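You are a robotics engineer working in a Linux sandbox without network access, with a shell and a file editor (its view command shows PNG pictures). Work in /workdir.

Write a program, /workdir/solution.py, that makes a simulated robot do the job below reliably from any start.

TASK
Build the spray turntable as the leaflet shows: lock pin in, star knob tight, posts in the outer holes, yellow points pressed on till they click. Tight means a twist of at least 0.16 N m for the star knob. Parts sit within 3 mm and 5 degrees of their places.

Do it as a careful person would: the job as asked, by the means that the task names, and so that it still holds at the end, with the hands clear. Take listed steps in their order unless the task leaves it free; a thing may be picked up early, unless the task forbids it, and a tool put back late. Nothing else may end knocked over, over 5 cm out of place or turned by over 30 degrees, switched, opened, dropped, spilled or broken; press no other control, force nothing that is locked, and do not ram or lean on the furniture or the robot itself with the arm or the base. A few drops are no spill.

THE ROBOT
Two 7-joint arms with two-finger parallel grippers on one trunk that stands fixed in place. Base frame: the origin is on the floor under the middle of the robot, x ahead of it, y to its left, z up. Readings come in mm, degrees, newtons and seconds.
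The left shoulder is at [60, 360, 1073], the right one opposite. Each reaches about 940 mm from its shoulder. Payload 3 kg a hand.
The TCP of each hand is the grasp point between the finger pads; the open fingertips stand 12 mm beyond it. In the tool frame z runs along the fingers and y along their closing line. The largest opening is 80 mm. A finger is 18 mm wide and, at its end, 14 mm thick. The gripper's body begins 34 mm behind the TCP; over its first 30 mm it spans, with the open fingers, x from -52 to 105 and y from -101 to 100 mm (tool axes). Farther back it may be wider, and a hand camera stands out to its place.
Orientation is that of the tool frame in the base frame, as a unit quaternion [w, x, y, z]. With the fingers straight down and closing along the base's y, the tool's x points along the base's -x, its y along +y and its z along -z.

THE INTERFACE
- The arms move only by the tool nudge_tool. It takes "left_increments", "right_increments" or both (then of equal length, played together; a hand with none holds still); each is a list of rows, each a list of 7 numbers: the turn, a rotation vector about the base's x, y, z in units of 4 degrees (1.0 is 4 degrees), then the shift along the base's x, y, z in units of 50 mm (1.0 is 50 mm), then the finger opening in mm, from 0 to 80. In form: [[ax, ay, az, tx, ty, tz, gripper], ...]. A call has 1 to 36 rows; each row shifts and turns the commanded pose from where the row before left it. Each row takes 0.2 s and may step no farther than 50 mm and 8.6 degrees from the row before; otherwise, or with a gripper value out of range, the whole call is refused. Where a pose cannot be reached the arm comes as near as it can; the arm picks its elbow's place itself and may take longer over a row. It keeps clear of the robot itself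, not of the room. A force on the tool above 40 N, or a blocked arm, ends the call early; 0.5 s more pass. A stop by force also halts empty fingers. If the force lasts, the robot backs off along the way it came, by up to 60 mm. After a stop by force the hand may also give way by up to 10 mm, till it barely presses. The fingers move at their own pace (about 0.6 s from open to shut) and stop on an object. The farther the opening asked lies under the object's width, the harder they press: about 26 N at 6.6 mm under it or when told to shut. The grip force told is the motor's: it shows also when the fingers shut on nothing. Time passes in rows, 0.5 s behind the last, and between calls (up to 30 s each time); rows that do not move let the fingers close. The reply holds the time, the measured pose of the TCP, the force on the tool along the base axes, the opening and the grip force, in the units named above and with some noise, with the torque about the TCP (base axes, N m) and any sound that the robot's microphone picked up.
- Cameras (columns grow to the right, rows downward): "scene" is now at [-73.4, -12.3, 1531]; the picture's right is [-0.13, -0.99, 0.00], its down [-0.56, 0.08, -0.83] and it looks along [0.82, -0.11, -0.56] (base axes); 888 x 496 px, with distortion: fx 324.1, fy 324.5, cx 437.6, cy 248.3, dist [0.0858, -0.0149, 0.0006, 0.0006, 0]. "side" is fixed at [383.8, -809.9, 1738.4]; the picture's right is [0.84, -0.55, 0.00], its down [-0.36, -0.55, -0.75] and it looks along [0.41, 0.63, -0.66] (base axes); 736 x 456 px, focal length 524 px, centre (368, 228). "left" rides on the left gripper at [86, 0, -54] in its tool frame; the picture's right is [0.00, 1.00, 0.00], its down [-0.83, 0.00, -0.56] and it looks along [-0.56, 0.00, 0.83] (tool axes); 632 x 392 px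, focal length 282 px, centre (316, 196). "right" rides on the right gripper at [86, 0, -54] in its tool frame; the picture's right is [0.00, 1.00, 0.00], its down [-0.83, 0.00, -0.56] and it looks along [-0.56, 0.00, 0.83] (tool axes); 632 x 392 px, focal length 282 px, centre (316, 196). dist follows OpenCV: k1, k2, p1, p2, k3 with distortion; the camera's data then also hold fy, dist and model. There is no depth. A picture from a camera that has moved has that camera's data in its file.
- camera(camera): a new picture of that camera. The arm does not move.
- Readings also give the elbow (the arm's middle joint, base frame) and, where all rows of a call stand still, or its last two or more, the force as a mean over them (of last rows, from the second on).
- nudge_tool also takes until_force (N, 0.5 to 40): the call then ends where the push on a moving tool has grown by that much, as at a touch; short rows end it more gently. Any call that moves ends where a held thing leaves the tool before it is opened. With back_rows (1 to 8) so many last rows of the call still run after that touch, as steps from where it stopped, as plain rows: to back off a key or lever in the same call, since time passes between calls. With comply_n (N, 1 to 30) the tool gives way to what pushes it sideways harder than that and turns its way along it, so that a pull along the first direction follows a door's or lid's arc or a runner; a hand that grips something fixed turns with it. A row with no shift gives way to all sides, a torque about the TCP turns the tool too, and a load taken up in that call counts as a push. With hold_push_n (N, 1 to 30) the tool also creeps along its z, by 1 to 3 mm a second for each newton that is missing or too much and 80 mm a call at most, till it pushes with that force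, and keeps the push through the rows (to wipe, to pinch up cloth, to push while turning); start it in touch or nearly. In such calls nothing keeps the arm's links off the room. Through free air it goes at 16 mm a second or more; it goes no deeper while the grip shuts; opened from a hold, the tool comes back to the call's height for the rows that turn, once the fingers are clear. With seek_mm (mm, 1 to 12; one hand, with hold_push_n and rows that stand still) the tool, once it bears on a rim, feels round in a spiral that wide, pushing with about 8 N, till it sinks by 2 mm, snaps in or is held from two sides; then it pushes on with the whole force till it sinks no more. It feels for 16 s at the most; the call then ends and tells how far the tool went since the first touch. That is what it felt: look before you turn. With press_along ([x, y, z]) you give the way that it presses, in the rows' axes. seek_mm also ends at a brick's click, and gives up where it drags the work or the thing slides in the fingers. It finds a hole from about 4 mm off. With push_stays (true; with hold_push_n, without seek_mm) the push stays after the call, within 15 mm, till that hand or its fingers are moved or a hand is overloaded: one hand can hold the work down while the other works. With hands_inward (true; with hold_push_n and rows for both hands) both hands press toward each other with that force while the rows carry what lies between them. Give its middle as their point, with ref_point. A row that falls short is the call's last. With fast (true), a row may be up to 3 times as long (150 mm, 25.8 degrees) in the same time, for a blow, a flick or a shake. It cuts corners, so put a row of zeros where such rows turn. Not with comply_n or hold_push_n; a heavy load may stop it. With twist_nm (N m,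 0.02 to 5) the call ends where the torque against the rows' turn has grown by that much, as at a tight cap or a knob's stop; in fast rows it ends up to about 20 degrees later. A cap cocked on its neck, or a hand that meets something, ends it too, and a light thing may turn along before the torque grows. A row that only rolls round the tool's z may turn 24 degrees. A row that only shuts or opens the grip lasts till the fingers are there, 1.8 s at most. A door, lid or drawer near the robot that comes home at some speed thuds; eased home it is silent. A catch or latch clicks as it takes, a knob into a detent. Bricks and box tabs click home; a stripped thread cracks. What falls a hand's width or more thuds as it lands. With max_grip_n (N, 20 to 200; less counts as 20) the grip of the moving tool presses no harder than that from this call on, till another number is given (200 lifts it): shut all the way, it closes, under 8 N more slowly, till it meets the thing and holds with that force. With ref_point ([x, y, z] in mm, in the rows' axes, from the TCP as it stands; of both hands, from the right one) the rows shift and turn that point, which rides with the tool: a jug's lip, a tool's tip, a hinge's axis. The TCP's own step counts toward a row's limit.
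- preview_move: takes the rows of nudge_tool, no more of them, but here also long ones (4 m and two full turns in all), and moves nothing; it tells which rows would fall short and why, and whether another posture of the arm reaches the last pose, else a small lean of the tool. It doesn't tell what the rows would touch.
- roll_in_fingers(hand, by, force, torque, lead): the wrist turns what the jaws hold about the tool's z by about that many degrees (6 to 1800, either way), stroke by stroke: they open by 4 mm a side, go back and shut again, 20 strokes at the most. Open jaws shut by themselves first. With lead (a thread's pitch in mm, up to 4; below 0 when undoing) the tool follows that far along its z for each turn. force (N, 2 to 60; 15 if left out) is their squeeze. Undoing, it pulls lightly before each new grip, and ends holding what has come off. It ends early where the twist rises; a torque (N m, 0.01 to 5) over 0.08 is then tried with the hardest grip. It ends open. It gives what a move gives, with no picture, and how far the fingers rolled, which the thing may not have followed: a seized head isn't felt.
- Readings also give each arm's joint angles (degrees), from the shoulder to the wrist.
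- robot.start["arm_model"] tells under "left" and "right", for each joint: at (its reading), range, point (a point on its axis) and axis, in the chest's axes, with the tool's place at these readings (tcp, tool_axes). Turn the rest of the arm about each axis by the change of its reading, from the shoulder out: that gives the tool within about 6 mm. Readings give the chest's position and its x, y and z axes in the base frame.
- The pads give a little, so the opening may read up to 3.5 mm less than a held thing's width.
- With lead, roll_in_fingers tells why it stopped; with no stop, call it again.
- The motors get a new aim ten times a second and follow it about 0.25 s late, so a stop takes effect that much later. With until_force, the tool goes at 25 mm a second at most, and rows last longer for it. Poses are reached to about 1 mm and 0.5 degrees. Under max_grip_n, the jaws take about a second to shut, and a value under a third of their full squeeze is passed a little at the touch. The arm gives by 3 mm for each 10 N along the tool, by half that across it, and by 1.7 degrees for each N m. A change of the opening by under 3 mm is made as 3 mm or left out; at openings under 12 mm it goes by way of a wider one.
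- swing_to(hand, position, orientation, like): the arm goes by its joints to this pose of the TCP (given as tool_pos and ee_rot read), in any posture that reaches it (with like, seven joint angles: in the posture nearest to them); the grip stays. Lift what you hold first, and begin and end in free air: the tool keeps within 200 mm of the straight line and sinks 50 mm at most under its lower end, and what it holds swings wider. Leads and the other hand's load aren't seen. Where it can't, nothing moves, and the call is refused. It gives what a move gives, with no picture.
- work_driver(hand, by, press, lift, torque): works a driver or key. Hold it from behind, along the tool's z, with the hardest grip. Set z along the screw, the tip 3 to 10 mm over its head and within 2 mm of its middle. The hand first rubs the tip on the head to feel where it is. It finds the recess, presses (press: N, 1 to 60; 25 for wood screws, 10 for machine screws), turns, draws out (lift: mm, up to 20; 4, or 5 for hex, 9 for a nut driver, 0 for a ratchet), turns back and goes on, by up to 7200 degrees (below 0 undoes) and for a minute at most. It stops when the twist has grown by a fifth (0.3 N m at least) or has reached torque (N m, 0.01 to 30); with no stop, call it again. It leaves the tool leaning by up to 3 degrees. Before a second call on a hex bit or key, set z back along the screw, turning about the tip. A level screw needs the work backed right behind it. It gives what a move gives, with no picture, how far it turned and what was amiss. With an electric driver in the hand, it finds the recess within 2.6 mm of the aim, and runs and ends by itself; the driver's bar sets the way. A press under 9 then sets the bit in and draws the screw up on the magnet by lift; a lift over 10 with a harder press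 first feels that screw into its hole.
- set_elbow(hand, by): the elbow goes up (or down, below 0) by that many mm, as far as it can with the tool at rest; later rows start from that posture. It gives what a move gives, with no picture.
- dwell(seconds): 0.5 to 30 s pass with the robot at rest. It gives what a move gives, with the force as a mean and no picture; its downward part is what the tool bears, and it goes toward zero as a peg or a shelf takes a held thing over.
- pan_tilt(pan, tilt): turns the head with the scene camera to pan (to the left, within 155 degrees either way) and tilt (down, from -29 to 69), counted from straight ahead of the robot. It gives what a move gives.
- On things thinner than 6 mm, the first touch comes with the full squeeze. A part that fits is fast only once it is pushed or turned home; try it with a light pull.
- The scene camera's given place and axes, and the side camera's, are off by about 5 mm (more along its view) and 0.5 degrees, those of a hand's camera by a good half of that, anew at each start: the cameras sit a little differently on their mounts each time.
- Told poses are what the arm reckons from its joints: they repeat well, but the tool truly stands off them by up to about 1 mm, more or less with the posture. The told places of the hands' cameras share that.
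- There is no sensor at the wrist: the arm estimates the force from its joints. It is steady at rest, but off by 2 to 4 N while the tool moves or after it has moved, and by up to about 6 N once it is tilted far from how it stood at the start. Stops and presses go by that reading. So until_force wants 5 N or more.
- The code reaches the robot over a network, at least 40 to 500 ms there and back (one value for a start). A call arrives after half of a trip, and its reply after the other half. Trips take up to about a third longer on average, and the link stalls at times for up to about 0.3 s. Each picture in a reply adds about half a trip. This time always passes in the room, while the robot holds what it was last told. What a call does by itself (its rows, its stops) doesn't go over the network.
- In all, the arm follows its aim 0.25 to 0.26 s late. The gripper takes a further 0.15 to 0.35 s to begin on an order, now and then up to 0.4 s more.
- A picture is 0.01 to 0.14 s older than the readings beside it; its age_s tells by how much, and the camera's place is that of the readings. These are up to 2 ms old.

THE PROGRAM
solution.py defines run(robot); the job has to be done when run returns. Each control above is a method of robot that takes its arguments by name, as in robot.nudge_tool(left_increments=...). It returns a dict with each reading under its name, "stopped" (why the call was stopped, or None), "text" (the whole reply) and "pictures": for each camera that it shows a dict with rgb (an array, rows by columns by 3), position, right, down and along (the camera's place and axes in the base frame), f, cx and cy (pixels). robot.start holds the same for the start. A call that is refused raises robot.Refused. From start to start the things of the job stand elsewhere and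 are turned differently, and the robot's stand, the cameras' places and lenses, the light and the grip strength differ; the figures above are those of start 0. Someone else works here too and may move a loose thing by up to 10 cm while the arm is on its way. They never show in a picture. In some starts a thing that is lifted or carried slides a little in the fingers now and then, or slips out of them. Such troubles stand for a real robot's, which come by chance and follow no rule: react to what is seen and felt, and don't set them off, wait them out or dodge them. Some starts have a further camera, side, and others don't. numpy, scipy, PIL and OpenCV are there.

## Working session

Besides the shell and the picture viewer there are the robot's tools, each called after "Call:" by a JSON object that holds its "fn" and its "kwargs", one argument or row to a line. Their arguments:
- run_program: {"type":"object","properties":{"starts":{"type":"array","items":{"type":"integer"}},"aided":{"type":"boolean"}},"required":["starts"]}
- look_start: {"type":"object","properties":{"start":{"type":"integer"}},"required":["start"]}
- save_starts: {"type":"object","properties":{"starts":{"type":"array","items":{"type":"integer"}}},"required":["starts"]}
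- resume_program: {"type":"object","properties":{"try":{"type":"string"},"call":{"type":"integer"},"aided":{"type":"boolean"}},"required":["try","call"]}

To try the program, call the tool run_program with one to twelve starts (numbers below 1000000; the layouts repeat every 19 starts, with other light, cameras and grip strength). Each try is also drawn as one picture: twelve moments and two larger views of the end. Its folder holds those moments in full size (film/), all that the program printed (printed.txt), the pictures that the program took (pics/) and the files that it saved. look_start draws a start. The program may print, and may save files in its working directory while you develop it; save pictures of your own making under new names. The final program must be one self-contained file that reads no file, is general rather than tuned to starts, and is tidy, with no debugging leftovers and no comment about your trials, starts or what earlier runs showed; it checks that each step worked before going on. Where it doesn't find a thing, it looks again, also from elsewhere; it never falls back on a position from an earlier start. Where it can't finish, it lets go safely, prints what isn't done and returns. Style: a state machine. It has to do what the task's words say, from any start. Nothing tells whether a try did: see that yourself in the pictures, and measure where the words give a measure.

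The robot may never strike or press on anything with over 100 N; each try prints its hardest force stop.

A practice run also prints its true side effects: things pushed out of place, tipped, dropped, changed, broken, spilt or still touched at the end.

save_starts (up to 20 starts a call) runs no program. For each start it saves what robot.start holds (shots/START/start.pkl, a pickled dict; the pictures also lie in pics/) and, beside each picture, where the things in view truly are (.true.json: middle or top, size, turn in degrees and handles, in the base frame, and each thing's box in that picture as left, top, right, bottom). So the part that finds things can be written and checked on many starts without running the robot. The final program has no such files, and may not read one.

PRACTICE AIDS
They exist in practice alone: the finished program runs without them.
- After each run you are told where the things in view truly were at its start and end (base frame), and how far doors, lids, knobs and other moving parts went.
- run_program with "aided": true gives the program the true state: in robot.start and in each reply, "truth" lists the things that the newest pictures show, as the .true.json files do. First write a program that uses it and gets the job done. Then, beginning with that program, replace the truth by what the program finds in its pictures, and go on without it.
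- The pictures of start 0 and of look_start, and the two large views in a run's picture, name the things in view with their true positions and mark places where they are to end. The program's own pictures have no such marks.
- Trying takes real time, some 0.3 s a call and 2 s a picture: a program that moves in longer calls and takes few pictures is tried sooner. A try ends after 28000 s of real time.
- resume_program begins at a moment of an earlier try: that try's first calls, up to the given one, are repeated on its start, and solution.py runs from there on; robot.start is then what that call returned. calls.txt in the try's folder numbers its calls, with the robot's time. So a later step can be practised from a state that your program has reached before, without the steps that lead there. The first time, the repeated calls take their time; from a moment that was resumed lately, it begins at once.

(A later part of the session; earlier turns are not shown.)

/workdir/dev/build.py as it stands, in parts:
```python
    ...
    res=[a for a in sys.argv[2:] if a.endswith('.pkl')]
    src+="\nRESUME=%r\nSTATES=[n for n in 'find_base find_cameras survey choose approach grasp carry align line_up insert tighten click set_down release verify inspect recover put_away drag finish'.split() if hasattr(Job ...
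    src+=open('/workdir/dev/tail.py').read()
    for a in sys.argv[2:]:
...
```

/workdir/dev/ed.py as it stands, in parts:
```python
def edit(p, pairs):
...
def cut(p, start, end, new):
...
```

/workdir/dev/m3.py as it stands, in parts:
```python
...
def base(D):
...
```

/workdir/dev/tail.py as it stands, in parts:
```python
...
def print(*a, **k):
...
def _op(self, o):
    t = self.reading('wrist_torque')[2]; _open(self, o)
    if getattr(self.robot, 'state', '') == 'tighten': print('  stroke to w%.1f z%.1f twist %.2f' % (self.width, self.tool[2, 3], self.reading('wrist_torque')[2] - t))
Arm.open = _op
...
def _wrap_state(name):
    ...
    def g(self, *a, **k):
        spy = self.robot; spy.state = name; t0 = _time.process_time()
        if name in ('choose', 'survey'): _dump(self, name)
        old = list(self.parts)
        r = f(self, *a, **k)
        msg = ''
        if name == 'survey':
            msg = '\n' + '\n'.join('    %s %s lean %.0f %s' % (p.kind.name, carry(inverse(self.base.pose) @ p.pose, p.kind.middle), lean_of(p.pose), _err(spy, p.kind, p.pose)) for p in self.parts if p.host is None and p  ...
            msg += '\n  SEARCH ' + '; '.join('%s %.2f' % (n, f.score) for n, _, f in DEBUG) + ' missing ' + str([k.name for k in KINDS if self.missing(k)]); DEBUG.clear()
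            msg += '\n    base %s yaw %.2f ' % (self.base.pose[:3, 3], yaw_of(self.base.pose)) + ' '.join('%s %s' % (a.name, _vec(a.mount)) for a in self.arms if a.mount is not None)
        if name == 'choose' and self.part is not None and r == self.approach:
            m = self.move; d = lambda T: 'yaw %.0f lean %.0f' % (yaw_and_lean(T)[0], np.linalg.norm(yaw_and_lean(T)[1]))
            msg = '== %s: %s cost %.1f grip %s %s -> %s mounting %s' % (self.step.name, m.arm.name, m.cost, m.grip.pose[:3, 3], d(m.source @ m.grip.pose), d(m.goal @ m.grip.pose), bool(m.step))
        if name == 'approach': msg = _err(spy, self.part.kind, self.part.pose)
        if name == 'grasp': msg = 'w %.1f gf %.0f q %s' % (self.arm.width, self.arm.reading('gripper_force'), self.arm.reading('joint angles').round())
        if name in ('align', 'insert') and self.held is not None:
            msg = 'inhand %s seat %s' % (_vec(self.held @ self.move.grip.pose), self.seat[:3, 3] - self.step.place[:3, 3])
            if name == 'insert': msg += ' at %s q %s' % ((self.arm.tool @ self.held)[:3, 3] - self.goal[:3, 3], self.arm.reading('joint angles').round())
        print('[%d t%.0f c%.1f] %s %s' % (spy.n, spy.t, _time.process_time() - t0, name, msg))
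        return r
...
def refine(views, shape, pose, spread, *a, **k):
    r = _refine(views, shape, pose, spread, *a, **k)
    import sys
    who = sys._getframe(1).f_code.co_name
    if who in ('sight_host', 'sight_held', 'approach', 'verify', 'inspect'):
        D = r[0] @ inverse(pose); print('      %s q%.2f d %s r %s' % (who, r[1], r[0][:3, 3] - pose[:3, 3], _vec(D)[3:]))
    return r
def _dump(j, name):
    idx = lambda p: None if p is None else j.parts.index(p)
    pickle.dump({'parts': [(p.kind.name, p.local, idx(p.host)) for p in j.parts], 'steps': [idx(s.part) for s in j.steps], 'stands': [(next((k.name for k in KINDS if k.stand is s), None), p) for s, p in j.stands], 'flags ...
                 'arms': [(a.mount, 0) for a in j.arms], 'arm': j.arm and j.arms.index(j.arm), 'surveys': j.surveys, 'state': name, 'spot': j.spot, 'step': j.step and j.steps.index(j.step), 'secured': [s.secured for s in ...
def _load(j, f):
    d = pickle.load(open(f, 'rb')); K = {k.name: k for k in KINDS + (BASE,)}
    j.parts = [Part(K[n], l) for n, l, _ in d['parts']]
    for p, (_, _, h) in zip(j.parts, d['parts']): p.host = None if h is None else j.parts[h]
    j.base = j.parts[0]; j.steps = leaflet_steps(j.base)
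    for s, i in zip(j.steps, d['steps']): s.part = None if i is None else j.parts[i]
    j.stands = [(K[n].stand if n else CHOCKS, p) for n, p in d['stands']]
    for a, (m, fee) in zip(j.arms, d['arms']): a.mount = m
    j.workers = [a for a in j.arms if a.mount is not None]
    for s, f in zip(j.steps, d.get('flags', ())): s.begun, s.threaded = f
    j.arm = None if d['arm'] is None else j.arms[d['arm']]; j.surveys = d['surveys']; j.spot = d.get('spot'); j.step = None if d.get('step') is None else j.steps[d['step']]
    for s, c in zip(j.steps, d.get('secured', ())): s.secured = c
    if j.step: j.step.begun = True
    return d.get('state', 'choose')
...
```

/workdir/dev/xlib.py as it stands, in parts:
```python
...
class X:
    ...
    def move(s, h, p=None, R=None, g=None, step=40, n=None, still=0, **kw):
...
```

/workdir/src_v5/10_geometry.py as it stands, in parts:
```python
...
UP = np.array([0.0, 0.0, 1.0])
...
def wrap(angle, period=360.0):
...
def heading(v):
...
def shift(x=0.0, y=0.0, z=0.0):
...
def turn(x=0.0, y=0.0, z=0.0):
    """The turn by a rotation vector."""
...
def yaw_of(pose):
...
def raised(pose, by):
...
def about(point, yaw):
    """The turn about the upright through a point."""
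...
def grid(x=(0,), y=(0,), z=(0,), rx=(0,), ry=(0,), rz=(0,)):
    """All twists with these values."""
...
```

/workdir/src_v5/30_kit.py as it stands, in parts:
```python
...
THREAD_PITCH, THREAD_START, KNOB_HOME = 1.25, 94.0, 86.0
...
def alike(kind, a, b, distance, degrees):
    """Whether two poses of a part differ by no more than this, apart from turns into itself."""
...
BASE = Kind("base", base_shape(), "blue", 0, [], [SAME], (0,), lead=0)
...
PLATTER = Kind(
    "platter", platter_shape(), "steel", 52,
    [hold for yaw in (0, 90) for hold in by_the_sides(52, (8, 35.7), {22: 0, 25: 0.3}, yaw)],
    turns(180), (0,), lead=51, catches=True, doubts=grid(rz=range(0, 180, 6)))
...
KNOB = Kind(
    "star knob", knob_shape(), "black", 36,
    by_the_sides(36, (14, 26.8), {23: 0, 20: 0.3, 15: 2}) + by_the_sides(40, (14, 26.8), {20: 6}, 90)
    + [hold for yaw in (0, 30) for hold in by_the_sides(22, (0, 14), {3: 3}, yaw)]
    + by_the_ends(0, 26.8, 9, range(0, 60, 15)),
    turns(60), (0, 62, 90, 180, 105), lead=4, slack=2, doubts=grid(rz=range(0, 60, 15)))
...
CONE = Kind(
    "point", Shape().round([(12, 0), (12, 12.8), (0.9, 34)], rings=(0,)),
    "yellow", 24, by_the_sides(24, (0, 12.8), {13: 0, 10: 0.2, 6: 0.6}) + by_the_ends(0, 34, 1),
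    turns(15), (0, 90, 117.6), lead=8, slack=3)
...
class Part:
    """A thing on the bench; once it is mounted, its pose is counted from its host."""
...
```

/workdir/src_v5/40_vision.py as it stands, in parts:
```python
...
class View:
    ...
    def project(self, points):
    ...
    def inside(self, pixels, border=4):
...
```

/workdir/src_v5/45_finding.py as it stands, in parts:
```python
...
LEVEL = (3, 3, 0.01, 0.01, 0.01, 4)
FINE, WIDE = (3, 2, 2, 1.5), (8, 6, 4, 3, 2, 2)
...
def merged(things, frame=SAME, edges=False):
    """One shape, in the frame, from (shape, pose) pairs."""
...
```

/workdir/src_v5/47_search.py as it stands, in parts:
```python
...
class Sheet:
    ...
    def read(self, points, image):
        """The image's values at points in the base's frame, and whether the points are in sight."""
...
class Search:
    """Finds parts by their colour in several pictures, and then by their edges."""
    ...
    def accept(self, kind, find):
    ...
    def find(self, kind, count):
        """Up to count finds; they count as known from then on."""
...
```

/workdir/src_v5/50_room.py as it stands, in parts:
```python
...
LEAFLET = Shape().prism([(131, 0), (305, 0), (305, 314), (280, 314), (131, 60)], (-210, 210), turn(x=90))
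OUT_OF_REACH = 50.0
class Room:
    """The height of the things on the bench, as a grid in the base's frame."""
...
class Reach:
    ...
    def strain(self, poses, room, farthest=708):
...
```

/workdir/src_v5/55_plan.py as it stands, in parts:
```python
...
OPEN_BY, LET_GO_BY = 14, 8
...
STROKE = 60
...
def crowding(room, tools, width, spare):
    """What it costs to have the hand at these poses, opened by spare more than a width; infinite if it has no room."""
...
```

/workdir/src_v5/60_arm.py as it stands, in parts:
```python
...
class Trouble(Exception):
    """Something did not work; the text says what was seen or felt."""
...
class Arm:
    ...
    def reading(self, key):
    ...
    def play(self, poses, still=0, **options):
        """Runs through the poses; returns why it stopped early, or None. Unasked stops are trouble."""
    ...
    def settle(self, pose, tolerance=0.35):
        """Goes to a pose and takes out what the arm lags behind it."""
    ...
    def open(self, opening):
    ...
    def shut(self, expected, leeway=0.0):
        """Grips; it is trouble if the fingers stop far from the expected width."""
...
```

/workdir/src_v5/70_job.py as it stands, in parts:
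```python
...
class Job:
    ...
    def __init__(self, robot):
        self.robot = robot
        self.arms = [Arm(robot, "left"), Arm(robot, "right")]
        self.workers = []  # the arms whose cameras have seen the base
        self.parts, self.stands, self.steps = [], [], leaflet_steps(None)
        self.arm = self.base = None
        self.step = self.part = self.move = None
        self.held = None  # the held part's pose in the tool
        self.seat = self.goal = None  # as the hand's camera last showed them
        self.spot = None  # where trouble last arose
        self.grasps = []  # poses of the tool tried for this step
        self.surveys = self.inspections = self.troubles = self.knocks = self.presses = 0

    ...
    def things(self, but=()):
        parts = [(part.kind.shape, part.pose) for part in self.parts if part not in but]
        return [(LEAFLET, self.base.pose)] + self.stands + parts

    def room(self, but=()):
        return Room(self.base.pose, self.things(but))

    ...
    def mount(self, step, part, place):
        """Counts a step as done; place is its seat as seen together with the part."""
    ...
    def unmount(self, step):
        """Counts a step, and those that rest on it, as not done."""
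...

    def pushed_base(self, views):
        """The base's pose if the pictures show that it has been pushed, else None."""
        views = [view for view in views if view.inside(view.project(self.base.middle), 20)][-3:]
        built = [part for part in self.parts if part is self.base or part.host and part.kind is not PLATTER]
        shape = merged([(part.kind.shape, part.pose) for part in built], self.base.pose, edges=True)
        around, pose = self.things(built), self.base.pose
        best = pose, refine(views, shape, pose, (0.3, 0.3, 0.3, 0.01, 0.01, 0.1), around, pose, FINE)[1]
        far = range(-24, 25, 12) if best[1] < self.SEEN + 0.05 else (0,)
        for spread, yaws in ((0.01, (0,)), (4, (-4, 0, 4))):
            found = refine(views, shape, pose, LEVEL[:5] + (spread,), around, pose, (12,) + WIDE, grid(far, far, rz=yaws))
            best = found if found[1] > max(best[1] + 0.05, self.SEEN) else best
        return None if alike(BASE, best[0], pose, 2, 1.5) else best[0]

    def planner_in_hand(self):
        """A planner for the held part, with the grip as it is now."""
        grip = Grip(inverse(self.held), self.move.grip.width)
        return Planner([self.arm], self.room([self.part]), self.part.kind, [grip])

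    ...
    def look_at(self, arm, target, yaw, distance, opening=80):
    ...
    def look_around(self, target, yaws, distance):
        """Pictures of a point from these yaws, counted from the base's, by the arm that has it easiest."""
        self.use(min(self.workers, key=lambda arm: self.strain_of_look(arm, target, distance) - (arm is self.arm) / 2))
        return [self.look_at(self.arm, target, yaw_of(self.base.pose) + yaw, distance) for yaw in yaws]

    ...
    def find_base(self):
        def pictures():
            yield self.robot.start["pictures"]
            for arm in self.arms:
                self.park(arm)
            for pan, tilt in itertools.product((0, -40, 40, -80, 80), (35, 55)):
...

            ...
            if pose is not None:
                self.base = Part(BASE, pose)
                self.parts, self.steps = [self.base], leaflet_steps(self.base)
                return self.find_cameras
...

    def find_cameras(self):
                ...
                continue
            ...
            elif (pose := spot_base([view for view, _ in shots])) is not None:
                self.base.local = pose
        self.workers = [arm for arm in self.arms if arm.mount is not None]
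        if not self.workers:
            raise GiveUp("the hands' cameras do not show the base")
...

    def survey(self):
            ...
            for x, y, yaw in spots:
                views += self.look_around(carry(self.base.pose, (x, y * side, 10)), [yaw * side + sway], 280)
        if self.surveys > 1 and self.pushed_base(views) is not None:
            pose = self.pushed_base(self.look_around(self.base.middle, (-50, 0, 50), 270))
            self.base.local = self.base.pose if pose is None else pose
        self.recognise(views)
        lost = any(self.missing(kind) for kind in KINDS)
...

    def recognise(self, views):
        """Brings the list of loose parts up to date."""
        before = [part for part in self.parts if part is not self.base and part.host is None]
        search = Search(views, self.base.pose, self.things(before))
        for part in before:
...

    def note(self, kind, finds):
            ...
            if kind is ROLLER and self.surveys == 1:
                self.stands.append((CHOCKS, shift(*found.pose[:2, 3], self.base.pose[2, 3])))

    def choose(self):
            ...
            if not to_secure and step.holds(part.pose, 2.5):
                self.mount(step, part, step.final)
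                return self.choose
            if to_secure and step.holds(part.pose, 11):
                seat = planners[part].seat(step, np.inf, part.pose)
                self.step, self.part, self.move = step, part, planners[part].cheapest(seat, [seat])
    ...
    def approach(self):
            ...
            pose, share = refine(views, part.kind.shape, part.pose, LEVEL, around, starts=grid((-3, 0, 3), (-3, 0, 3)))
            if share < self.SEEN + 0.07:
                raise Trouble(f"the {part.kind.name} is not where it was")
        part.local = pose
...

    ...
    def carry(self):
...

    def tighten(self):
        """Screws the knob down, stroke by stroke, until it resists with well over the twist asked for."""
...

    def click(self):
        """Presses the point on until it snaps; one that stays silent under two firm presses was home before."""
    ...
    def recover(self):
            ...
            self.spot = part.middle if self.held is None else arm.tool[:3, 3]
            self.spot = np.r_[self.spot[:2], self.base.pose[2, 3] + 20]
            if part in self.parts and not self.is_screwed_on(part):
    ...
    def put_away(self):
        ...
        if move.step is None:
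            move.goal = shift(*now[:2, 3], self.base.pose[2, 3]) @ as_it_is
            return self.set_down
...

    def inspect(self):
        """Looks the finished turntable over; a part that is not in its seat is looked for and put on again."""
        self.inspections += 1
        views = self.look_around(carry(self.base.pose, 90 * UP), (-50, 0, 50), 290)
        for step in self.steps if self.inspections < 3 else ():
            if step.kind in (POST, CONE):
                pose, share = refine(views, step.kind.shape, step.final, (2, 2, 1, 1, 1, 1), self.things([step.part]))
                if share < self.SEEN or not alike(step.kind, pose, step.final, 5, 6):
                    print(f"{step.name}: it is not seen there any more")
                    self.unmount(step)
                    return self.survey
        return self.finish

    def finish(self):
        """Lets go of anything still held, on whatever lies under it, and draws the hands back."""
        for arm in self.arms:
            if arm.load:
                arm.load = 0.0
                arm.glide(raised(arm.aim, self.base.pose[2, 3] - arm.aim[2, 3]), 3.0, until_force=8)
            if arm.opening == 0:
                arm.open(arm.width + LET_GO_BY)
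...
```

View /workdir/pics/a.png

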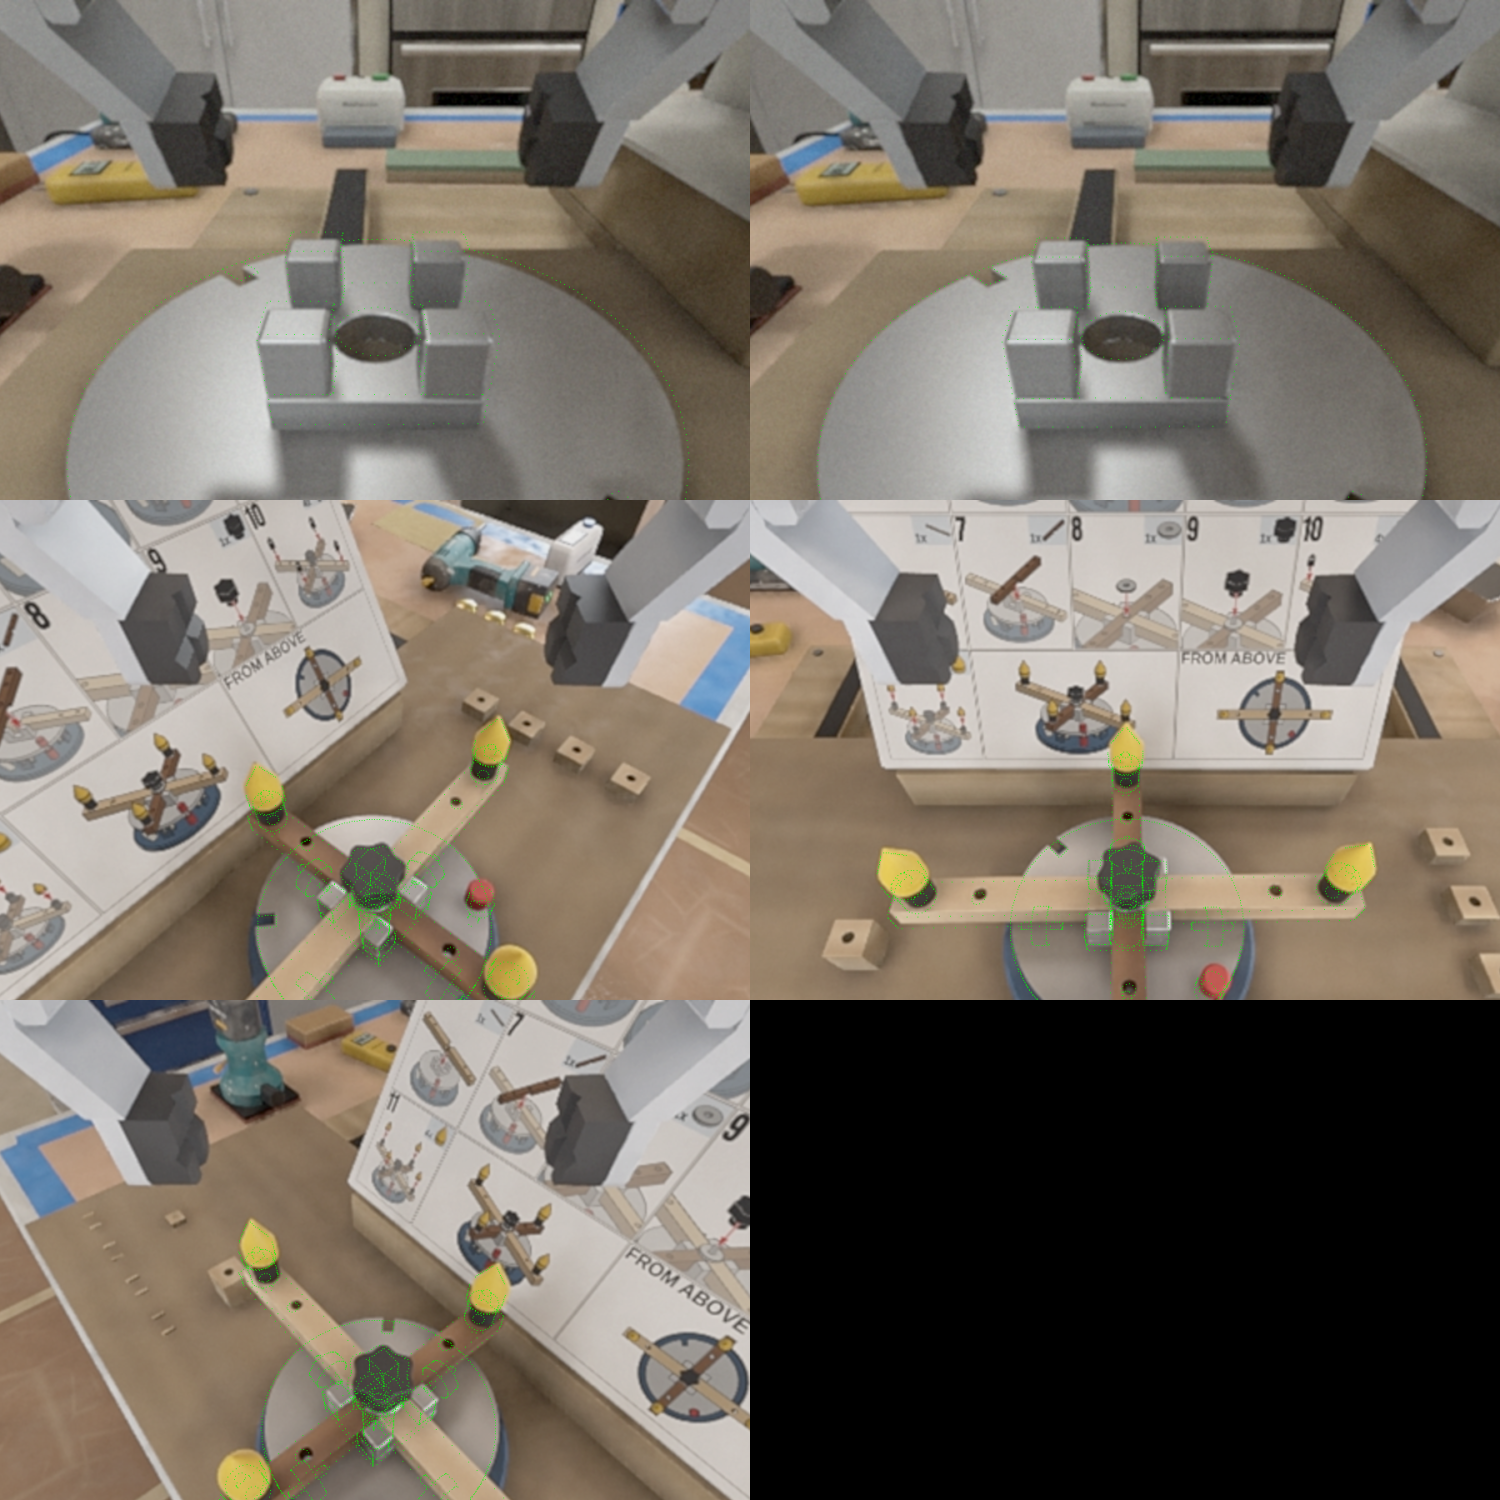

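```bash
cd /workdir && cat src/47_search.py; grep -n "platter \[" runs/019_start*/log.txt | cut -c1-90 | awk '!s[substr($1,1,17)]++'
```

```text
# ----------------------------------------------------------------------------
# Searching the bench for loose parts, however they lie
# ----------------------------------------------------------------------------

@dataclass
class Find:
    score: float
    pose: np.ndarray
    on_stand: bool = False


@functools.lru_cache(maxsize=None)
def probes(kind, on_stand):
    """Points just under a part's skin, counted from its middle, at which its colour should show."""
    points = kind.shape.skin(-1.0, 2.0 if kind.size < 50 else 5.0)
    points = points[~kind.shape.contains(points, -1.6) & (points[:, 2] > (kind.tail or -np.inf))]
    if on_stand:
        points = points[points[:, 2] + kind.raised > kind.stand.corners()[:, 2].max()]
    return np.float32(np.random.default_rng(0).permutation(points)[:140] - kind.middle)


def on_board(points):
    """1 on the board, and less off it, where other things stand about."""
    x, y = points[..., 0], np.abs(points[..., 1])
    return np.clip(1 - np.max([BOARD_X[0] + 20 - x, x - BOARD_X[1] + 20, y - BOARD_Y[1] + 10], axis=0) / 60, 0.65, 1)


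class Sheet:
    """A picture with its colours counted from the board's, and the height of what is known to stand in it."""

    def __init__(self, view, bench):
        self.view, self.bench = view, bench
        self.to_camera = np.float32(inverse(view.pose) @ bench)
        self.tops = np.full(view.size[::-1], -99, np.float32)
        self.taken = np.zeros(view.size[::-1], bool)
        self.blind = cv2.dilate(np.uint8(view.silhouette(view.blind, view.pose)), np.ones((5, 5))) > 0
        self.blind |= view.silhouette(LEAFLET, bench)
        colours = colours_of(view)
        bare = view.silhouette(Shape().box((BOARD_X[0] + 10, 120), BOARD_Y, (-1, 0)), bench)
        bare &= ~self.blind & ~view.silhouette(Shape().round([(100, 0), (100, 50)]), bench)
        self.colours = colours - np.median(colours[bare if bare.any() else ~self.blind], axis=0)
        self.likeness = None

    def cover(self, shape, pose):
        for solid in shape.solids:
            piece = Shape().solid(*solid)
            inside = self.view.silhouette(piece, pose)
            self.tops[inside] = np.maximum(self.tops[inside], carry(inverse(self.bench) @ pose, solid[2])[:, 2].max())

    def tint(self, colour, known):
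        """Marks where the colour shows, apart from known things that show it too."""
        low, high = np.array(COLOURS[colour], np.float32).T
        margins = np.minimum(self.colours - low, high - self.colours) / np.float32([0.15, 0.04, 0.05])
        self.likeness = np.clip(0.5 + margins, 0, 1).prod(2)
        for shape, pose in known:
            inside = self.view.silhouette(shape, pose)
            if inside.any() and self.likeness[inside].mean() > 0.25:
                self.likeness[cv2.dilate(np.uint8(inside), np.ones((3, 3))) > 0] = 0

    def spill(self, shape, pose):
        """The colour's values just outside a shape's outline."""
        inside = np.uint8(self.view.silhouette(shape, pose))
        border = cv2.dilate(inside, np.ones((13, 13))) > cv2.dilate(inside, np.ones((5, 5)))
        return self.likeness[border & ~self.blind]

    def read(self, points, image):
        """The image's values at points in the base's frame, and whether the points are in sight."""
        pixels = self.view.pixels(points @ self.to_camera[:3, :3].T + self.to_camera[:3, 3])
        column, row = np.moveaxis(np.clip(pixels + 0.5, 0, self.view.size - 1).astype(int), -1, 0)
        values = image[row, column]
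        hidden = self.blind[row, column] | (self.tops[row, column] > points[..., 2] + 3) & (values < 0.5)
        return values, self.view.inside(pixels, 0) & ~hidden


class Search:
    """Finds parts by their colour in several pictures, and then by their edges."""
    SURE, LIKELY = 0.45, 0.3
    LEVELS = (8, 20, 34, 48, 64, 82, 100, 120)
    FREE = (3, 3, 3, 5, 5, 5)
    RED_SOCKET = Shape().round([(9, 16), (9, 40.3)], at=SOCKET)
    SWAYS = grid() + [(0, 0, 0, *angle * toward(way)) for angle in range(22, 177, 22)
                      for way in np.arange(0, 360, 24 / math.sin(math.radians(angle)))]

    def __init__(self, views, bench, known):
        self.bench, self.known = bench, []
        self.sheets = [Sheet(view, bench) for view in views]
        self.random = np.random.default_rng(0)
        x, y = np.arange(BOARD_X[0] - 50, BOARD_X[1] + 80, 4), np.arange(BOARD_Y[0] - 120, BOARD_Y[1] + 120, 4)
        cells = np.float32(np.stack(np.meshgrid(x, y, self.LEVELS), -1).reshape(-1, 3))
        self.cells = cells[Room(bench, known, fenced=False).over(carry(bench, cells)) > -4]
        for thing in known:
            self.know(*thing)

    def know(self, shape, pose):
        self.known.append((shape, pose))
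        for sheet in self.sheets if shape is not LEAFLET else ():
            sheet.cover(shape, pose)

    def tint(self, kind):
        alikes = [other.shape for other in KINDS if other.colour in LOOK_ALIKE[kind.colour]]
        alikes += [other.stand for other in KINDS if kind.colour in ("beech", "walnut", "bronze")]
        known = [thing for thing in self.known if thing[0] in alikes] + [(self.RED_SOCKET, self.bench)] * (kind is PIN)
        for sheet in self.sheets:
            sheet.tint(kind.colour, known)

    def spots(self, kind):
        """Points of the base's frame that show the part's colour from all sides, the likeliest first."""
        total, count = 0, 0.4
        for sheet in self.sheets:
            size = round(kind.width * (2 if kind is PLATTER else 0.7))
            near, far = (cv2.blur(sheet.likeness, (side, side)) for side in (size, 4 * size))
            values, seen = sheet.read(self.cells, np.maximum(near - 0.8 * far, 0))
            total, count = total + np.sqrt(values) * seen, count + seen
        strength = (total / count) ** 2 * (count > 1) * on_board(self.cells) ** 2 * (1 - self.cells[:, 2] / 400)
        while strength.max() > 0.07:
            spot = self.cells[strength.argmax()]
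            yield spot
            strength[np.linalg.norm((self.cells - spot) * (1, 1, 0.3), axis=1) < max(kind.width, 0.6 * kind.size)] = 0

    def shows(self, point):
        """Whether two pictures show a point of the robot's frame, and its surroundings, in the open."""
        around = carry(inverse(self.bench), point) + [(0, 0, 5), (20, 0, 5), (-20, 0, 5), (0, 20, 5), (0, -20, 5)]
        return sum(sheet.read(around, sheet.tops * 0)[1].all() for sheet in self.sheets) > 1

    def best_sheets(self, points):
        seeing = [sheet for sheet in self.sheets if sheet.read(points, sheet.likeness)[1].mean() > 0.4]
        return sorted(seeing, key=lambda sheet: np.linalg.norm(carry(sheet.to_camera, points.mean(0))))[:3]

    @staticmethod
    def fill(sheets, points):
        """How much of each set of points shows the colour."""
        total, count = 0.0, 0.15 * points.shape[-2]
        for sheet in sheets:
            values, seen = sheet.read(points, sheet.likeness)
            total, count = total + (values * seen).sum(-1), count + seen.sum(-1)
        return total / count

    def climb(self, sheets, kind, poses, spread, on_stand):
        """Lets poses in the base's frame wander to where the part's colour is; returns the best few."""
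        points = probes(kind, on_stand)
        poses = np.array(poses) @ shift(*kind.middle)
        for scale in np.geomspace(1, 0.1, 14):
            steps = self.random.normal(size=(len(poses), 14, 6)) * spread * scale
            steps[:, 0] = 0
            tried = np.repeat(poses[:, None], 14, 1)
            turns_ = Rotation.from_rotvec(steps[..., 3:].reshape(-1, 3), degrees=True).as_matrix()
            tried[..., :3, :3] = turns_.reshape(-1, 14, 3, 3) @ tried[..., :3, :3]
            tried[..., :3, 3] += steps[..., :3]
            placed = points @ np.float32(tried[..., :3, :3]).swapaxes(-1, -2) + np.float32(tried[..., None, :3, 3])
            sunk = np.maximum(-placed[..., 2].min(-1), 0)
            fills = self.fill(sheets, placed) * on_board(placed[..., ::10, :]).mean(-1) - sunk / 20
            poses, fills = tried[np.arange(len(poses)), fills.argmax(1)], fills.max(1)
            keep = np.argsort(-fills)[:len(poses) if scale > 0.5 else 10]
            poses, fills = poses[keep], fills[keep]
        best = []
        for pose, fill in zip(poses @ shift(*-kind.middle), fills):
            if all(not alike(kind, pose, other, 6, 25) for _, other in best):
                best.append((fill, pose))
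        return best[:2]

    def judge(self, sheets, kind, pose, on_stand=False, free=False, doubts=True):
        """Fits a pose in the robot's frame to the edges, and scores it by edges and colour."""
        views = [sheet.view for sheet in sheets]
        around = self.known + ([(kind.stand, raised(pose, -kind.raised))] if on_stand else [])
        spread = self.FREE if free else LEVEL
        pose, share = refine(views, kind.shape, pose, spread, around, reaches=(8, 5, 3, 2))
        if doubts and kind.tail and not on_stand:
            head = pose @ shift(*kind.middle + probes(kind, False).mean(0))
            frame, sways = (head, self.SWAYS) if free else (shift(*head[:3, 3]), grid(rz=range(-180, 180, 15)))
            pose, share = refine(views, kind.shape, pose, spread, around, frame, (8, 5, 3, 2), sways)
        if doubts and 0.15 < share < 0.6:
            pose, share = refine(views, kind.shape, pose, spread, around, None, (5, 3, 2), grid((-5, 0, 5), (-5, 0, 5)))
        if doubts and len(kind.doubts) > 1 and share > 0.15:
            pose, _ = refine(views, kind.shape, pose, (3, 0.01, 0.01, 0.01, 0.01, 4), around, pose, (5, 3), kind.doubts)
            pose, share = refine(views, kind.shape, pose, spread, around, reaches=(4, 3, 2))
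        middle = pose @ shift(*kind.middle)
        skin, shown = carry(pose, kind.shape.skin(-1, 5)), carry(inverse(self.bench) @ middle, probes(kind, on_stand))
        fill = self.fill(sheets, shown)
        in_sight = np.any([sheet.read(shown, sheet.likeness)[1] for sheet in sheets], axis=0).mean()
        spill = np.concatenate([sheet.spill(kind.shape, pose) for sheet in sheets] + [[0]]).mean()
        others = merged(thing for thing in self.known if thing[0] is not kind.stand)
        borne = not free or skin[:, 2].min() < self.bench[2, 3] + 5 or merged(self.known).contains(skin, 6).any()
        score = share * min(1.0, fill / 0.5) * min(1.0, 1.15 - spill, 0.25 + in_sight) * on_board(shown).mean()
        score *= (others.contains(skin, -2).mean() < 0.15) * (1 if borne else 0.6)
        return Find(score, pose, on_stand)

    def examine(self, kind, spot, free):
        """The best account of a coloured spot: a part on its stand or lying on the board, or else in any pose."""
        sheets, long = self.best_sheets(spot[None]), kind.size > 100
        swing = 600 / max(kind.size, 25)
        judged, best = [], Find(0.0, SAME)

        def centred(pose, point, slide=0.0):
            return shift(*(point - carry(pose, kind.middle + (slide * kind.size, 0, 0))) * (1, 1, free)) @ pose

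        def starts(attitudes):
            for attitude, slide in itertools.product(attitudes, (-0.7, -0.35, 0, 0.35, 0.7) if long else (0,)):
                upright = abs(attitude[2, 2]) > 0.99
                for yaw in range(0, 180, 15) if long else (0,) if upright else range(0, 360, 45):
                    yield centred(turn(z=yaw) @ attitude, spot, slide)

        def better(pose, on_stand, as_handed_out):
            if best.score > 0.62 and not free or any(alike(kind, pose, other, 2, 8) for other in judged):
                return best
            judged.append(pose)
            found = self.judge(sheets, kind, self.bench @ pose, on_stand, free)
            found.score *= 1 if as_handed_out else 0.85
            return max(best, found, key=lambda find: find.score)

        if free:
            attitudes = kind.rests if kind.size > 50 else [turn(x=lean) for lean in range(0, 181, 45)]
            families = [([attitude], (6, 6, 9, swing, swing, swing), False) for attitude in attitudes]
        else:
            families = [([shift(z=kind.raised)], (8, 8, 0, 0, 0, 0), True)] if kind.stand else []
            families += [([rest], (8, 8, 0, 0, 0, swing), False) for rest in kind.rests]
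        guesses = [(*guess, on_stand, i == 0 and not free) for i, (attitudes, spread, on_stand) in enumerate(families)
                   if sheets for guess in self.climb(sheets, kind, list(starts(attitudes)), np.array(spread), on_stand)]
        for fill, *guess in guesses:
            if fill > max(0.2, 0.75 * max(other[0] for other in guesses)):
                best = better(*guess)
        if not free and not best.on_stand and best.score > 0.2:
            lying = inverse(self.bench) @ best.pose
            for rest, yaw in itertools.product(kind.rests, (yaw_of(lying), yaw_of(lying) + 180)):
                pose = centred(turn(z=yaw) @ rest, carry(lying, kind.middle))
                best = better(pose, False, rest is kind.rests[0] and not kind.stand)
        return best

    def accept(self, kind, find):
        self.know(kind.shape, find.pose)
        if find.on_stand:
            self.know(kind.stand, raised(find.pose, -kind.raised))

    def near(self, kind, pose, free=False, doubts=False):
        self.tint(kind)
        sheets = self.best_sheets(carry(inverse(self.bench) @ pose, probes(kind, False) + kind.middle))
        return self.judge(sheets, kind, pose, free=free, doubts=doubts) if sheets else Find(0.0, pose)

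    def confirm(self, kind, pose):
        """The part near a pose where it was before, or None."""
        found = self.near(kind, pose)
        return found if found.score > self.LIKELY + 0.05 else None

    def at_seat(self, kind, seat):
        """The part in a seat or askew on it, as a list of one find or none; it counts as known from then on."""
        seated, askew = (self.near(kind, seat, free, kind is KNOB) for free in (False, True))
        found = seated if seated.score > 0.85 * askew.score else askew
        if found.score < self.LIKELY:
            return []
        self.accept(kind, found)
        return [found]

    def find(self, kind, count):
        """Up to count finds; they count as known from then on."""
        finds, unsure = [], []
        for free in (False, True):
            tried, most = [], 3 - len(finds)
            while len(finds) < count and len(tried) < most + len(finds):
                self.tint(kind)
                spots = (spot for spot in self.spots(kind) if all(gap(shift(*spot), old) > 15 for old in tried))
                spot = next(spots, None)
                if spot is None:
                    break
                tried.append(shift(*spot))
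                found = self.examine(kind, spot, free)
                (finds if found.score > self.SURE else unsure).append(found)
                if found.score > self.SURE:
                    self.accept(kind, found)
        for found in sorted(unsure, key=lambda find: -find.score):
            apart = all(not alike(kind, found.pose, other.pose, kind.width, 180) for other in finds)
            if len(finds) < count and found.score > self.LIKELY and apart:
                finds.append(found)
                self.accept(kind, found)
        return finds
runs/019_start38/log.txt:18:    platter [123.51 314.73  17.85] lean 0 
runs/019_start39/log.txt:18:    platter [124.67 315.34  17.85] lean 0 
runs/019_start40/log.txt:14:    platter [124.79 315.02  20.15] lean 1 
runs/019_start43/log.txt:18:    platter [122.74 315.56  17.85] lean 0 
runs/019_start46/log.txt:18:    platter [123.22 314.39  20.59] lean 1 
runs/019_start52/log.txt:18:    platter [124.16 315.11  17.85] lean 0 
runs/019_start56/log.txt:22:    platter [124.26 316.15  17.85] lean 0 
runs/019_start57/log.txt:18:    platter [123.91 314.14  17.85] lean 0 
runs/019_start59/log.txt:14:    platter [123.59 315.3   17.85] lean 0 
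runs/019_start61/log.txt:18:    platter [124.21 315.13  17.85] lean 0 
runs/019_start62/log.txt:18:    platter [124.3  315.13  17.85] lean 0 
runs/019_start64/log.txt:18:    platter [122.08 315.12  17.86] lean 0 
```

```bash
cd /workdir && cat > /tmp/e1.py <<'EOF'
exec(open('/workdir/dev/ed.py').read())
J='src/70_job.py'
cut(J,'    def tighten(self):','    def click(self):','''    def stroke_range(self, spindle):
        """The angles, counted from where the hand is, between which it can turn about the spindle."""
        arm, room = self.arm, self.room([self.part])
        angles = np.arange(-180, 121, 10)
        tools = np.array([about(spindle, angle) @ arm.tool for angle in angles])
        spare = crowding(room, tools, self.move.grip.width + OPEN_BY - LET_GO_BY, LET_GO_BY)
        hard = angles[arm.reach.strain(tools, room) + spare >= OUT_OF_REACH]
        low, high = hard[hard < 0].max(initial=-190) + 10, hard[hard > 0].min(initial=130) - 10
        high = high // STROKE * STROKE
        return max(-STROKE * max(-low // STROKE, 1), high - 180), high

    def tighten(self):
        """Screws the knob down until it resists with well over the twist asked for.

        The hand aims too low while it turns: pressed on the board, the light base does not turn along.
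        """
        arm, width, start, press = self.arm, self.move.grip.width, self.arm.tool, 6.0
        spindle = (start @ self.held + self.seat)[:3, 3] / 2
        to_go = max(360 * (start @ self.held - self.step.final)[2, 3] / THREAD_PITCH, 0)
        low, high = self.stroke_range(spindle)
        angle = turned = 0.0

        def tool(to, lower=0.0):
            sunk = THREAD_PITCH / 360 * min(turned + max(angle - to, 0), to_go)
            return about(spindle, to) @ raised(start, -sunk - lower)

        def way(to, step, lower=0.0):
            return [tool(a, lower) for a in np.linspace(angle, to, math.ceil(abs(to - angle) / step) + 1)]

        for _ in range(120):
            end, loaded = min(low, angle - 20), -np.inf
            if arm.play([tool(angle, press / 2), *way(end, 6, press), tool(end)], twist_nm=0.45):
                end = angle - 100 + wrap(heading(arm.tool[:3, 1]) - heading(start[:3, 1]) - angle + 100) - 5
                arm.play([tool(end, press)], still=2)
                loaded = arm.reading("wrist_torque")[2]
                arm.play([tool(end + 1)])
            angle, turned, on_tips = end, turned + angle - end, arm.width > 37.5
            arm.open(width + OPEN_BY)
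            resisting = loaded - arm.reading("wrist_torque")[2]
            if resisting > 0.35:
                print(f"the knob holds against {resisting:.2f} N m")
                self.step.secured = self.step.threaded = turned > to_go - 900
                return self.release
            if turned > to_go + 1600:
                break
            lobes = angle + on_tips * STROKE / 2
            back = max(lobes + (high + 10 - lobes) // STROKE * STROKE, angle)
            arm.play(way(back, 7.5)[1:-1])
            arm.settle(tool(back), 0.7)
            angle, self.step.threaded = back, False
            arm.shut(width, leeway=3)
            self.step.threaded, self.part.local = turned > 540 or to_go < 1500, arm.tool @ self.held
        self.step.threaded = False
        raise Trouble("the knob does not get tight")

''')
cut(J,'    def pushed_base(self, views):','    def planner_in_hand','''    def pushed_base(self, views):
        """The base's pose if the pictures show that it has been pushed or turned, else None."""
        views = [view for view in views if view.inside(view.project(self.base.middle), 20)][-3:]
        built = [part for part in self.parts if part is self.base or part.host and part.kind is not PLATTER]
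        shape = merged([(part.kind.shape, part.pose) for part in built], self.base.pose, edges=True)
        around, pose = self.things(built), self.base.pose
        best = pose, refine(views, shape, pose, (0.3, 0.3, 0.3, 0.01, 0.01, 0.1), around, pose, FINE)[1]
        lost = best[1] < self.SEEN + 0.1
        far, askew = (range(-24, 25, 12), range(-30, 31, 5)) if lost else ((0,), (-4, 0, 4))
        for spread, starts in ((0.01, grid(far, far)), (4, grid(far[1:-1] or far, far[1:-1] or far, rz=askew))):
            found = refine(views, shape, pose, LEVEL[:5] + (spread,), around, pose, (12,) + WIDE, starts)
            best = found if found[1] > max(best[1] + 0.05, self.SEEN) else best
        return None if alike(BASE, best[0], pose, 2, 1.5) else best[0]

''')
edit(J,[
("        self.arm = self.base = None\n","        self.arm = self.base = None\n        self.bench = None  # the base's pose at the start; the board and the leaflet are counted from it\n"),
("return [(LEAFLET, self.base.pose)] + self.stands","return [(LEAFLET, self.bench)] + self.stands"),
("return Room(self.base.pose, self.things(but))","return Room(self.bench, self.things(but))"),
("self.look_at(self.arm, target, yaw_of(self.base.pose) + yaw, distance)","self.look_at(self.arm, target, yaw_of(self.bench) + yaw, distance)"),
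("counted from the base's, by the arm","counted from the bench's, by the arm"),
("                self.base = Part(BASE, pose)\n","                self.base, self.bench = Part(BASE, pose), pose\n"),
("                self.base.local = pose\n        self.workers","                self.base.local = pose\n            self.bench = self.base.pose\n        self.workers"),
("self.look_around(carry(self.base.pose, (x, y * side, 10))","self.look_around(carry(self.bench, (x, y * side, 10))"),
("""            pose = self.pushed_base(self.look_around(self.base.middle, (-50, 0, 50), 270))
            self.base.local = self.base.pose if pose is None else pose
""","            self.follow_base()\n"),
("    def recognise(self, views):",'''    def follow_base(self):
        """Looks whether the base has been pushed or turned on the board."""
        pose = self.pushed_base(self.look_around(self.base.middle, (-50, 0, 50), 270))
        self.base.local = self.base.pose if pose is None else pose
        return self.choose

    def recognise(self, views):'''),
("search = Search(views, self.base.pose,","search = Search(views, self.bench,"),
("shift(*found.pose[:2, 3], self.base.pose[2, 3])","shift(*found.pose[:2, 3], self.bench[2, 3])"),
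("np.r_[self.spot[:2], self.base.pose[2, 3] + 20]","np.r_[self.spot[:2], self.bench[2, 3] + 20]"),
("shift(*now[:2, 3], self.base.pose[2, 3])","shift(*now[:2, 3], self.bench[2, 3])"),
("raised(arm.aim, self.base.pose[2, 3] - arm.aim[2, 3])","raised(arm.aim, self.bench[2, 3] - arm.aim[2, 3])"),
("""            if share < self.SEEN + 0.07:
                raise Trouble(f"the {part.kind.name} is not where it was")""","""            if share < self.SEEN + (0.07 if self.step.tries < 3 else -0.03):
                raise Trouble(f"the {part.kind.name} is not where it was")"""),
("""        self.mount(step, part, step.final)
        return self.choose

    # --- states: trouble""","""        self.mount(step, part, step.final)
        return self.follow_base if part.kind is KNOB else self.choose

    # --- states: trouble"""),
])
cut(J,'    def inspect(self):','    def finish(self):','''    def inspect(self):
        """Looks the finished turntable over; a point that is not in its seat is looked for and put on again."""
        self.inspections += 1
        views = self.look_around(carry(self.base.pose, 90 * UP), (-50, 0, 50), 290)

        def in_place(step):
            around, starts = self.things([step.part]), grid((-4, 0, 4), (-4, 0, 4))
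            pose, share = refine(views, step.kind.shape, step.final, (2, 2, 1, 1, 1, 1), around, starts=starts)
            return share > self.SEEN and alike(step.kind, pose, step.final, 9, 8)

        for step in self.steps if self.inspections < 3 else ():
            if step.kind is CONE and not in_place(step):
                print(f"{step.name}: it is not seen there any more")
                self.unmount(step)
                if not in_place(step.host):
                    self.unmount(step.host)
                return self.survey
        return self.finish

''')
edit('src/47_search.py',[("""    def accept(self, kind, find):
""","""    def accept(self, kind, find):
        \"\"\"Counts a find as known; one that is close to resting on the board does rest there.\"\"\"
        resting = shift(*find.pose[:2, 3], self.bench[2, 3]) @ turn(z=yaw_of(find.pose)) @ kind.rests[0]
        if alike(kind, find.pose, resting, 3.5, 3):
            find.pose = resting
""")])
edit('dev/tail.py',[("j.base = j.parts[0]; j.steps","j.base = j.parts[0]; j.bench = d.get('bench', j.base.pose); j.steps"),("'state': name, 'spot'","'bench': j.bench, 'state': name, 'spot'"),
("if getattr(self.robot, 'state', '') == 'tighten': print('  stroke to w%.1f z%.1f twist %.2f' % (self.width, self.tool[2, 3], self.reading('wrist_torque')[2] - t))","if getattr(self.robot, 'state', '') == 'tighten': print('  stroke to w%.1f z%.1f twist %.1f,%.1f' % (self.width, self.tool[2, 3], *(self.tool - self.robot.job.seat)[:2, 3]))"),
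("        if name == 'choose' and self.part","        if name == 'follow_base': msg = 'moved %s yaw %.1f' % ((self.base.pose - self.bench)[:3, 3], yaw_of(self.base.pose) - yaw_of(self.bench))\n        if name == 'choose' and self.part"),
("'verify', 'inspect'):\n","'verify', 'in_place', 'pushed_base'):\n")])
edit('dev/build.py',[("survey choose","survey follow_base choose")])
EOF
python3 /tmp/e1.py; awk 'length>120{print FILENAME": "FNR}' src/*.py; sed -n '/def recognise/,/def choose/p' src/70_job.py; cat dev/t16.py dev/t8.py
```

```text
    def recognise(self, views):
        """Brings the list of loose parts up to date."""
        before = [part for part in self.parts if part is not self.base and part.host is None]
        search = Search(views, self.bench, self.things(before))
        for part in before:
            in_doubt = search.shows(part.middle) and not self.is_screwed_on(part)
            found = search.confirm(part.kind, part.pose) if in_doubt else Find(1.0, part.pose)
            if found:
                part.local = found.pose
                search.accept(part.kind, found)
            else:
                self.parts.remove(part)
        for kind in KINDS:
            for step in self.steps:
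                if step.kind is kind and step.begun and step.part is None and step.host.part and self.missing(kind):
                    self.note(kind, search.at_seat(kind, step.final))
            self.note(kind, search.find(kind, self.missing(kind)))

    def note(self, kind, finds):
        for found in finds:
            self.parts.append(Part(kind, found.pose))
            stand = raised(found.pose, -kind.raised)
            if found.on_stand and all(gap(stand, other) > 15 for _, other in self.stands):
                self.stands.append((kind.stand, stand))
            if kind is ROLLER and self.surveys == 1:
                self.stands.append((CHOCKS, shift(*found.pose[:2, 3], self.bench[2, 3])))

    def choose(self):
# t16.py RUN:u... : replay a survey with the job as it was; prints base re-fit and new finds
NORUN=1
exec(open('/workdir/dev/t8.py').read())
DEBUG=[]
_examine=Search.examine
def _ex(self,kind,spot,free):
    f=_examine(self,kind,spot,free); DEBUG.append((kind.name,f)); return f
Search.examine=_ex
ims=[]
for a in sys.argv[1:]:
    R,n=a.split(':'); R='runs/'+R+'/'
    us=sorted(int(os.path.basename(f)[1:-4]) for f in glob.glob(R+'u*.pkl'))
    for n0 in (us[1:] if n=='all' else [min(us,key=lambda u:abs(u-int(n.rstrip('r'))))]):
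        vs,n1=survey_views(R,n0); j=job_at(R,R+'u%03d.pkl'%n0); views=[v for v,d in vs]
        if not views: continue
        B=j.base.pose; t0=time.time(); P=j.pushed_base(views); j.base.local=B if P is None else P
        print(a,n0,len(vs),'views; base moved',(j.base.pose-B)[:2,3],'%.1f'%wrap(yaw_of(j.base.pose)-yaw_of(B)),'%.1fs'%(time.time()-t0))
        if os.environ.get('B'): continue
        if n.endswith('r'): j.parts=[p for p in j.parts if p.host or p.kind is not j.step.kind]
        old=list(j.parts); DEBUG.clear(); t0=time.time(); j.recognise(views)
        print('   %.0fs'%(time.time()-t0),'dropped',[p.kind.name for p in old if p not in j.parts],'missing',[k.name for k in KINDS if j.missing(k)],' '.join('%s %.2f'%(n[:5],f.score) for n,f in DEBUG))
        for p in j.parts:
            if p not in old:
                print('   new',p.kind.name,carry(inverse(j.base.pose),p.middle),'lean %.0f'%lean_of(p.pose))
                for v in views[:3]:
                    v.rgb=255*(v.rgb/255)**0.75; ims.append(overlay(v,[(p.kind.shape,p.pose)],sc=3,pad=20)[:300,:300])
if ims: sheet('a',ims,W=1500)
# t8.py RUN Uindex... : replay surveys offline
exec(open('/workdir/dev/lib.py').read())
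_t=open('/workdir/dev/tail.py').read(); exec(_t[_t.index('def _load'):_t.index('def run(robot)')])
class R_: pass
def survey_views(R,n0):
    marks=sorted(int(os.path.basename(f)[1:-4]) for f in glob.glob(R+'[su]*.pkl')); n1=min([m for m in marks if m>n0]+[99999])
    fs=sorted((int(os.path.basename(f)[1:-4]),f) for f in glob.glob(R+'v*.pkl'))
    vs=[loadv(f) for n,f in fs if n0<n<=n1]
    return [(v,d) for v,d in vs if d['mount'] is not None and d['state']=='survey'],n1
def job_at(R,f):
    st=int(R.rstrip('/').split('start')[1]); r=R_(); r.start=pickle.load(open('/workdir/shots/%d/start.pkl'%(st%19),'rb')); j=Job(r); _load(j,f); return j
def report(j,TP,old=()):
    bad=[]
    for p in j.parts:
        if p is j.base or p.host is not None: continue
        if not any(k is p.kind and alike(k,p.pose,q,4.5,12) for k,q in TP): bad.append('%s%s %s lean %.0f'%('' if p in old else 'NEW ',p.kind.name,carry(inverse(j.base.pose),p.middle).round(),lean_of(p.pose)))
    return 'missing %s wrong %s'%([k.name for k in KINDS if j.missing(k)],bad)
if __name__=='__main__' and 'NORUN' not in globals():
    R='runs/'+sys.argv[1]+'/'; st=int(sys.argv[1].split('start')[1]); TB=true_base(st); TP=true_parts(TB)+[(PLATTER,TB@shift(z=48))]
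    first=min(glob.glob(R+'s*.pkl'),key=lambda f:int(os.path.basename(f)[1:-4]))
    verbose=os.environ.get('V')
    for a in sys.argv[2:]:
        fresh=a.endswith('f'); n0=int(a.rstrip('f')); vs,n1=survey_views(R,n0)
        if n0==0: j=job_at(R,first); j.parts=[j.base]; j.stands=[]; j.step=None
        else:
            j=job_at(R,R+'u%03d.pkl'%n0); j.parts=[p for p in j.parts if p is j.base or p.host]
            if fresh: j.stands=[]
            else:
                j.parts+=[Part(k,p) for k,p in true_parts(TB) if k not in (ROLLER,BUSHING,PLATTER)]
                j.stands=[(p.kind.stand,raised(p.pose,-p.kind.raised)) for p in j.parts if p.kind.stand]
        old=list(j.parts); DEBUG.clear(); DEBUG2.clear(); t0=time.time(); j.recognise([v for v,d in vs])
        print(a,len(vs),'views %.0fs'%(time.time()-t0),report(j,TP,old),'dropped',[p.kind.name for p in old if p not in j.parts])
        print('    ',' '.join('%s %.2f'%(n[:5],f.score) for n,_,f in DEBUG))
        if verbose:
            for e in DEBUG2:
                if e[0] in verbose.split(','): print('       ',*e)
```

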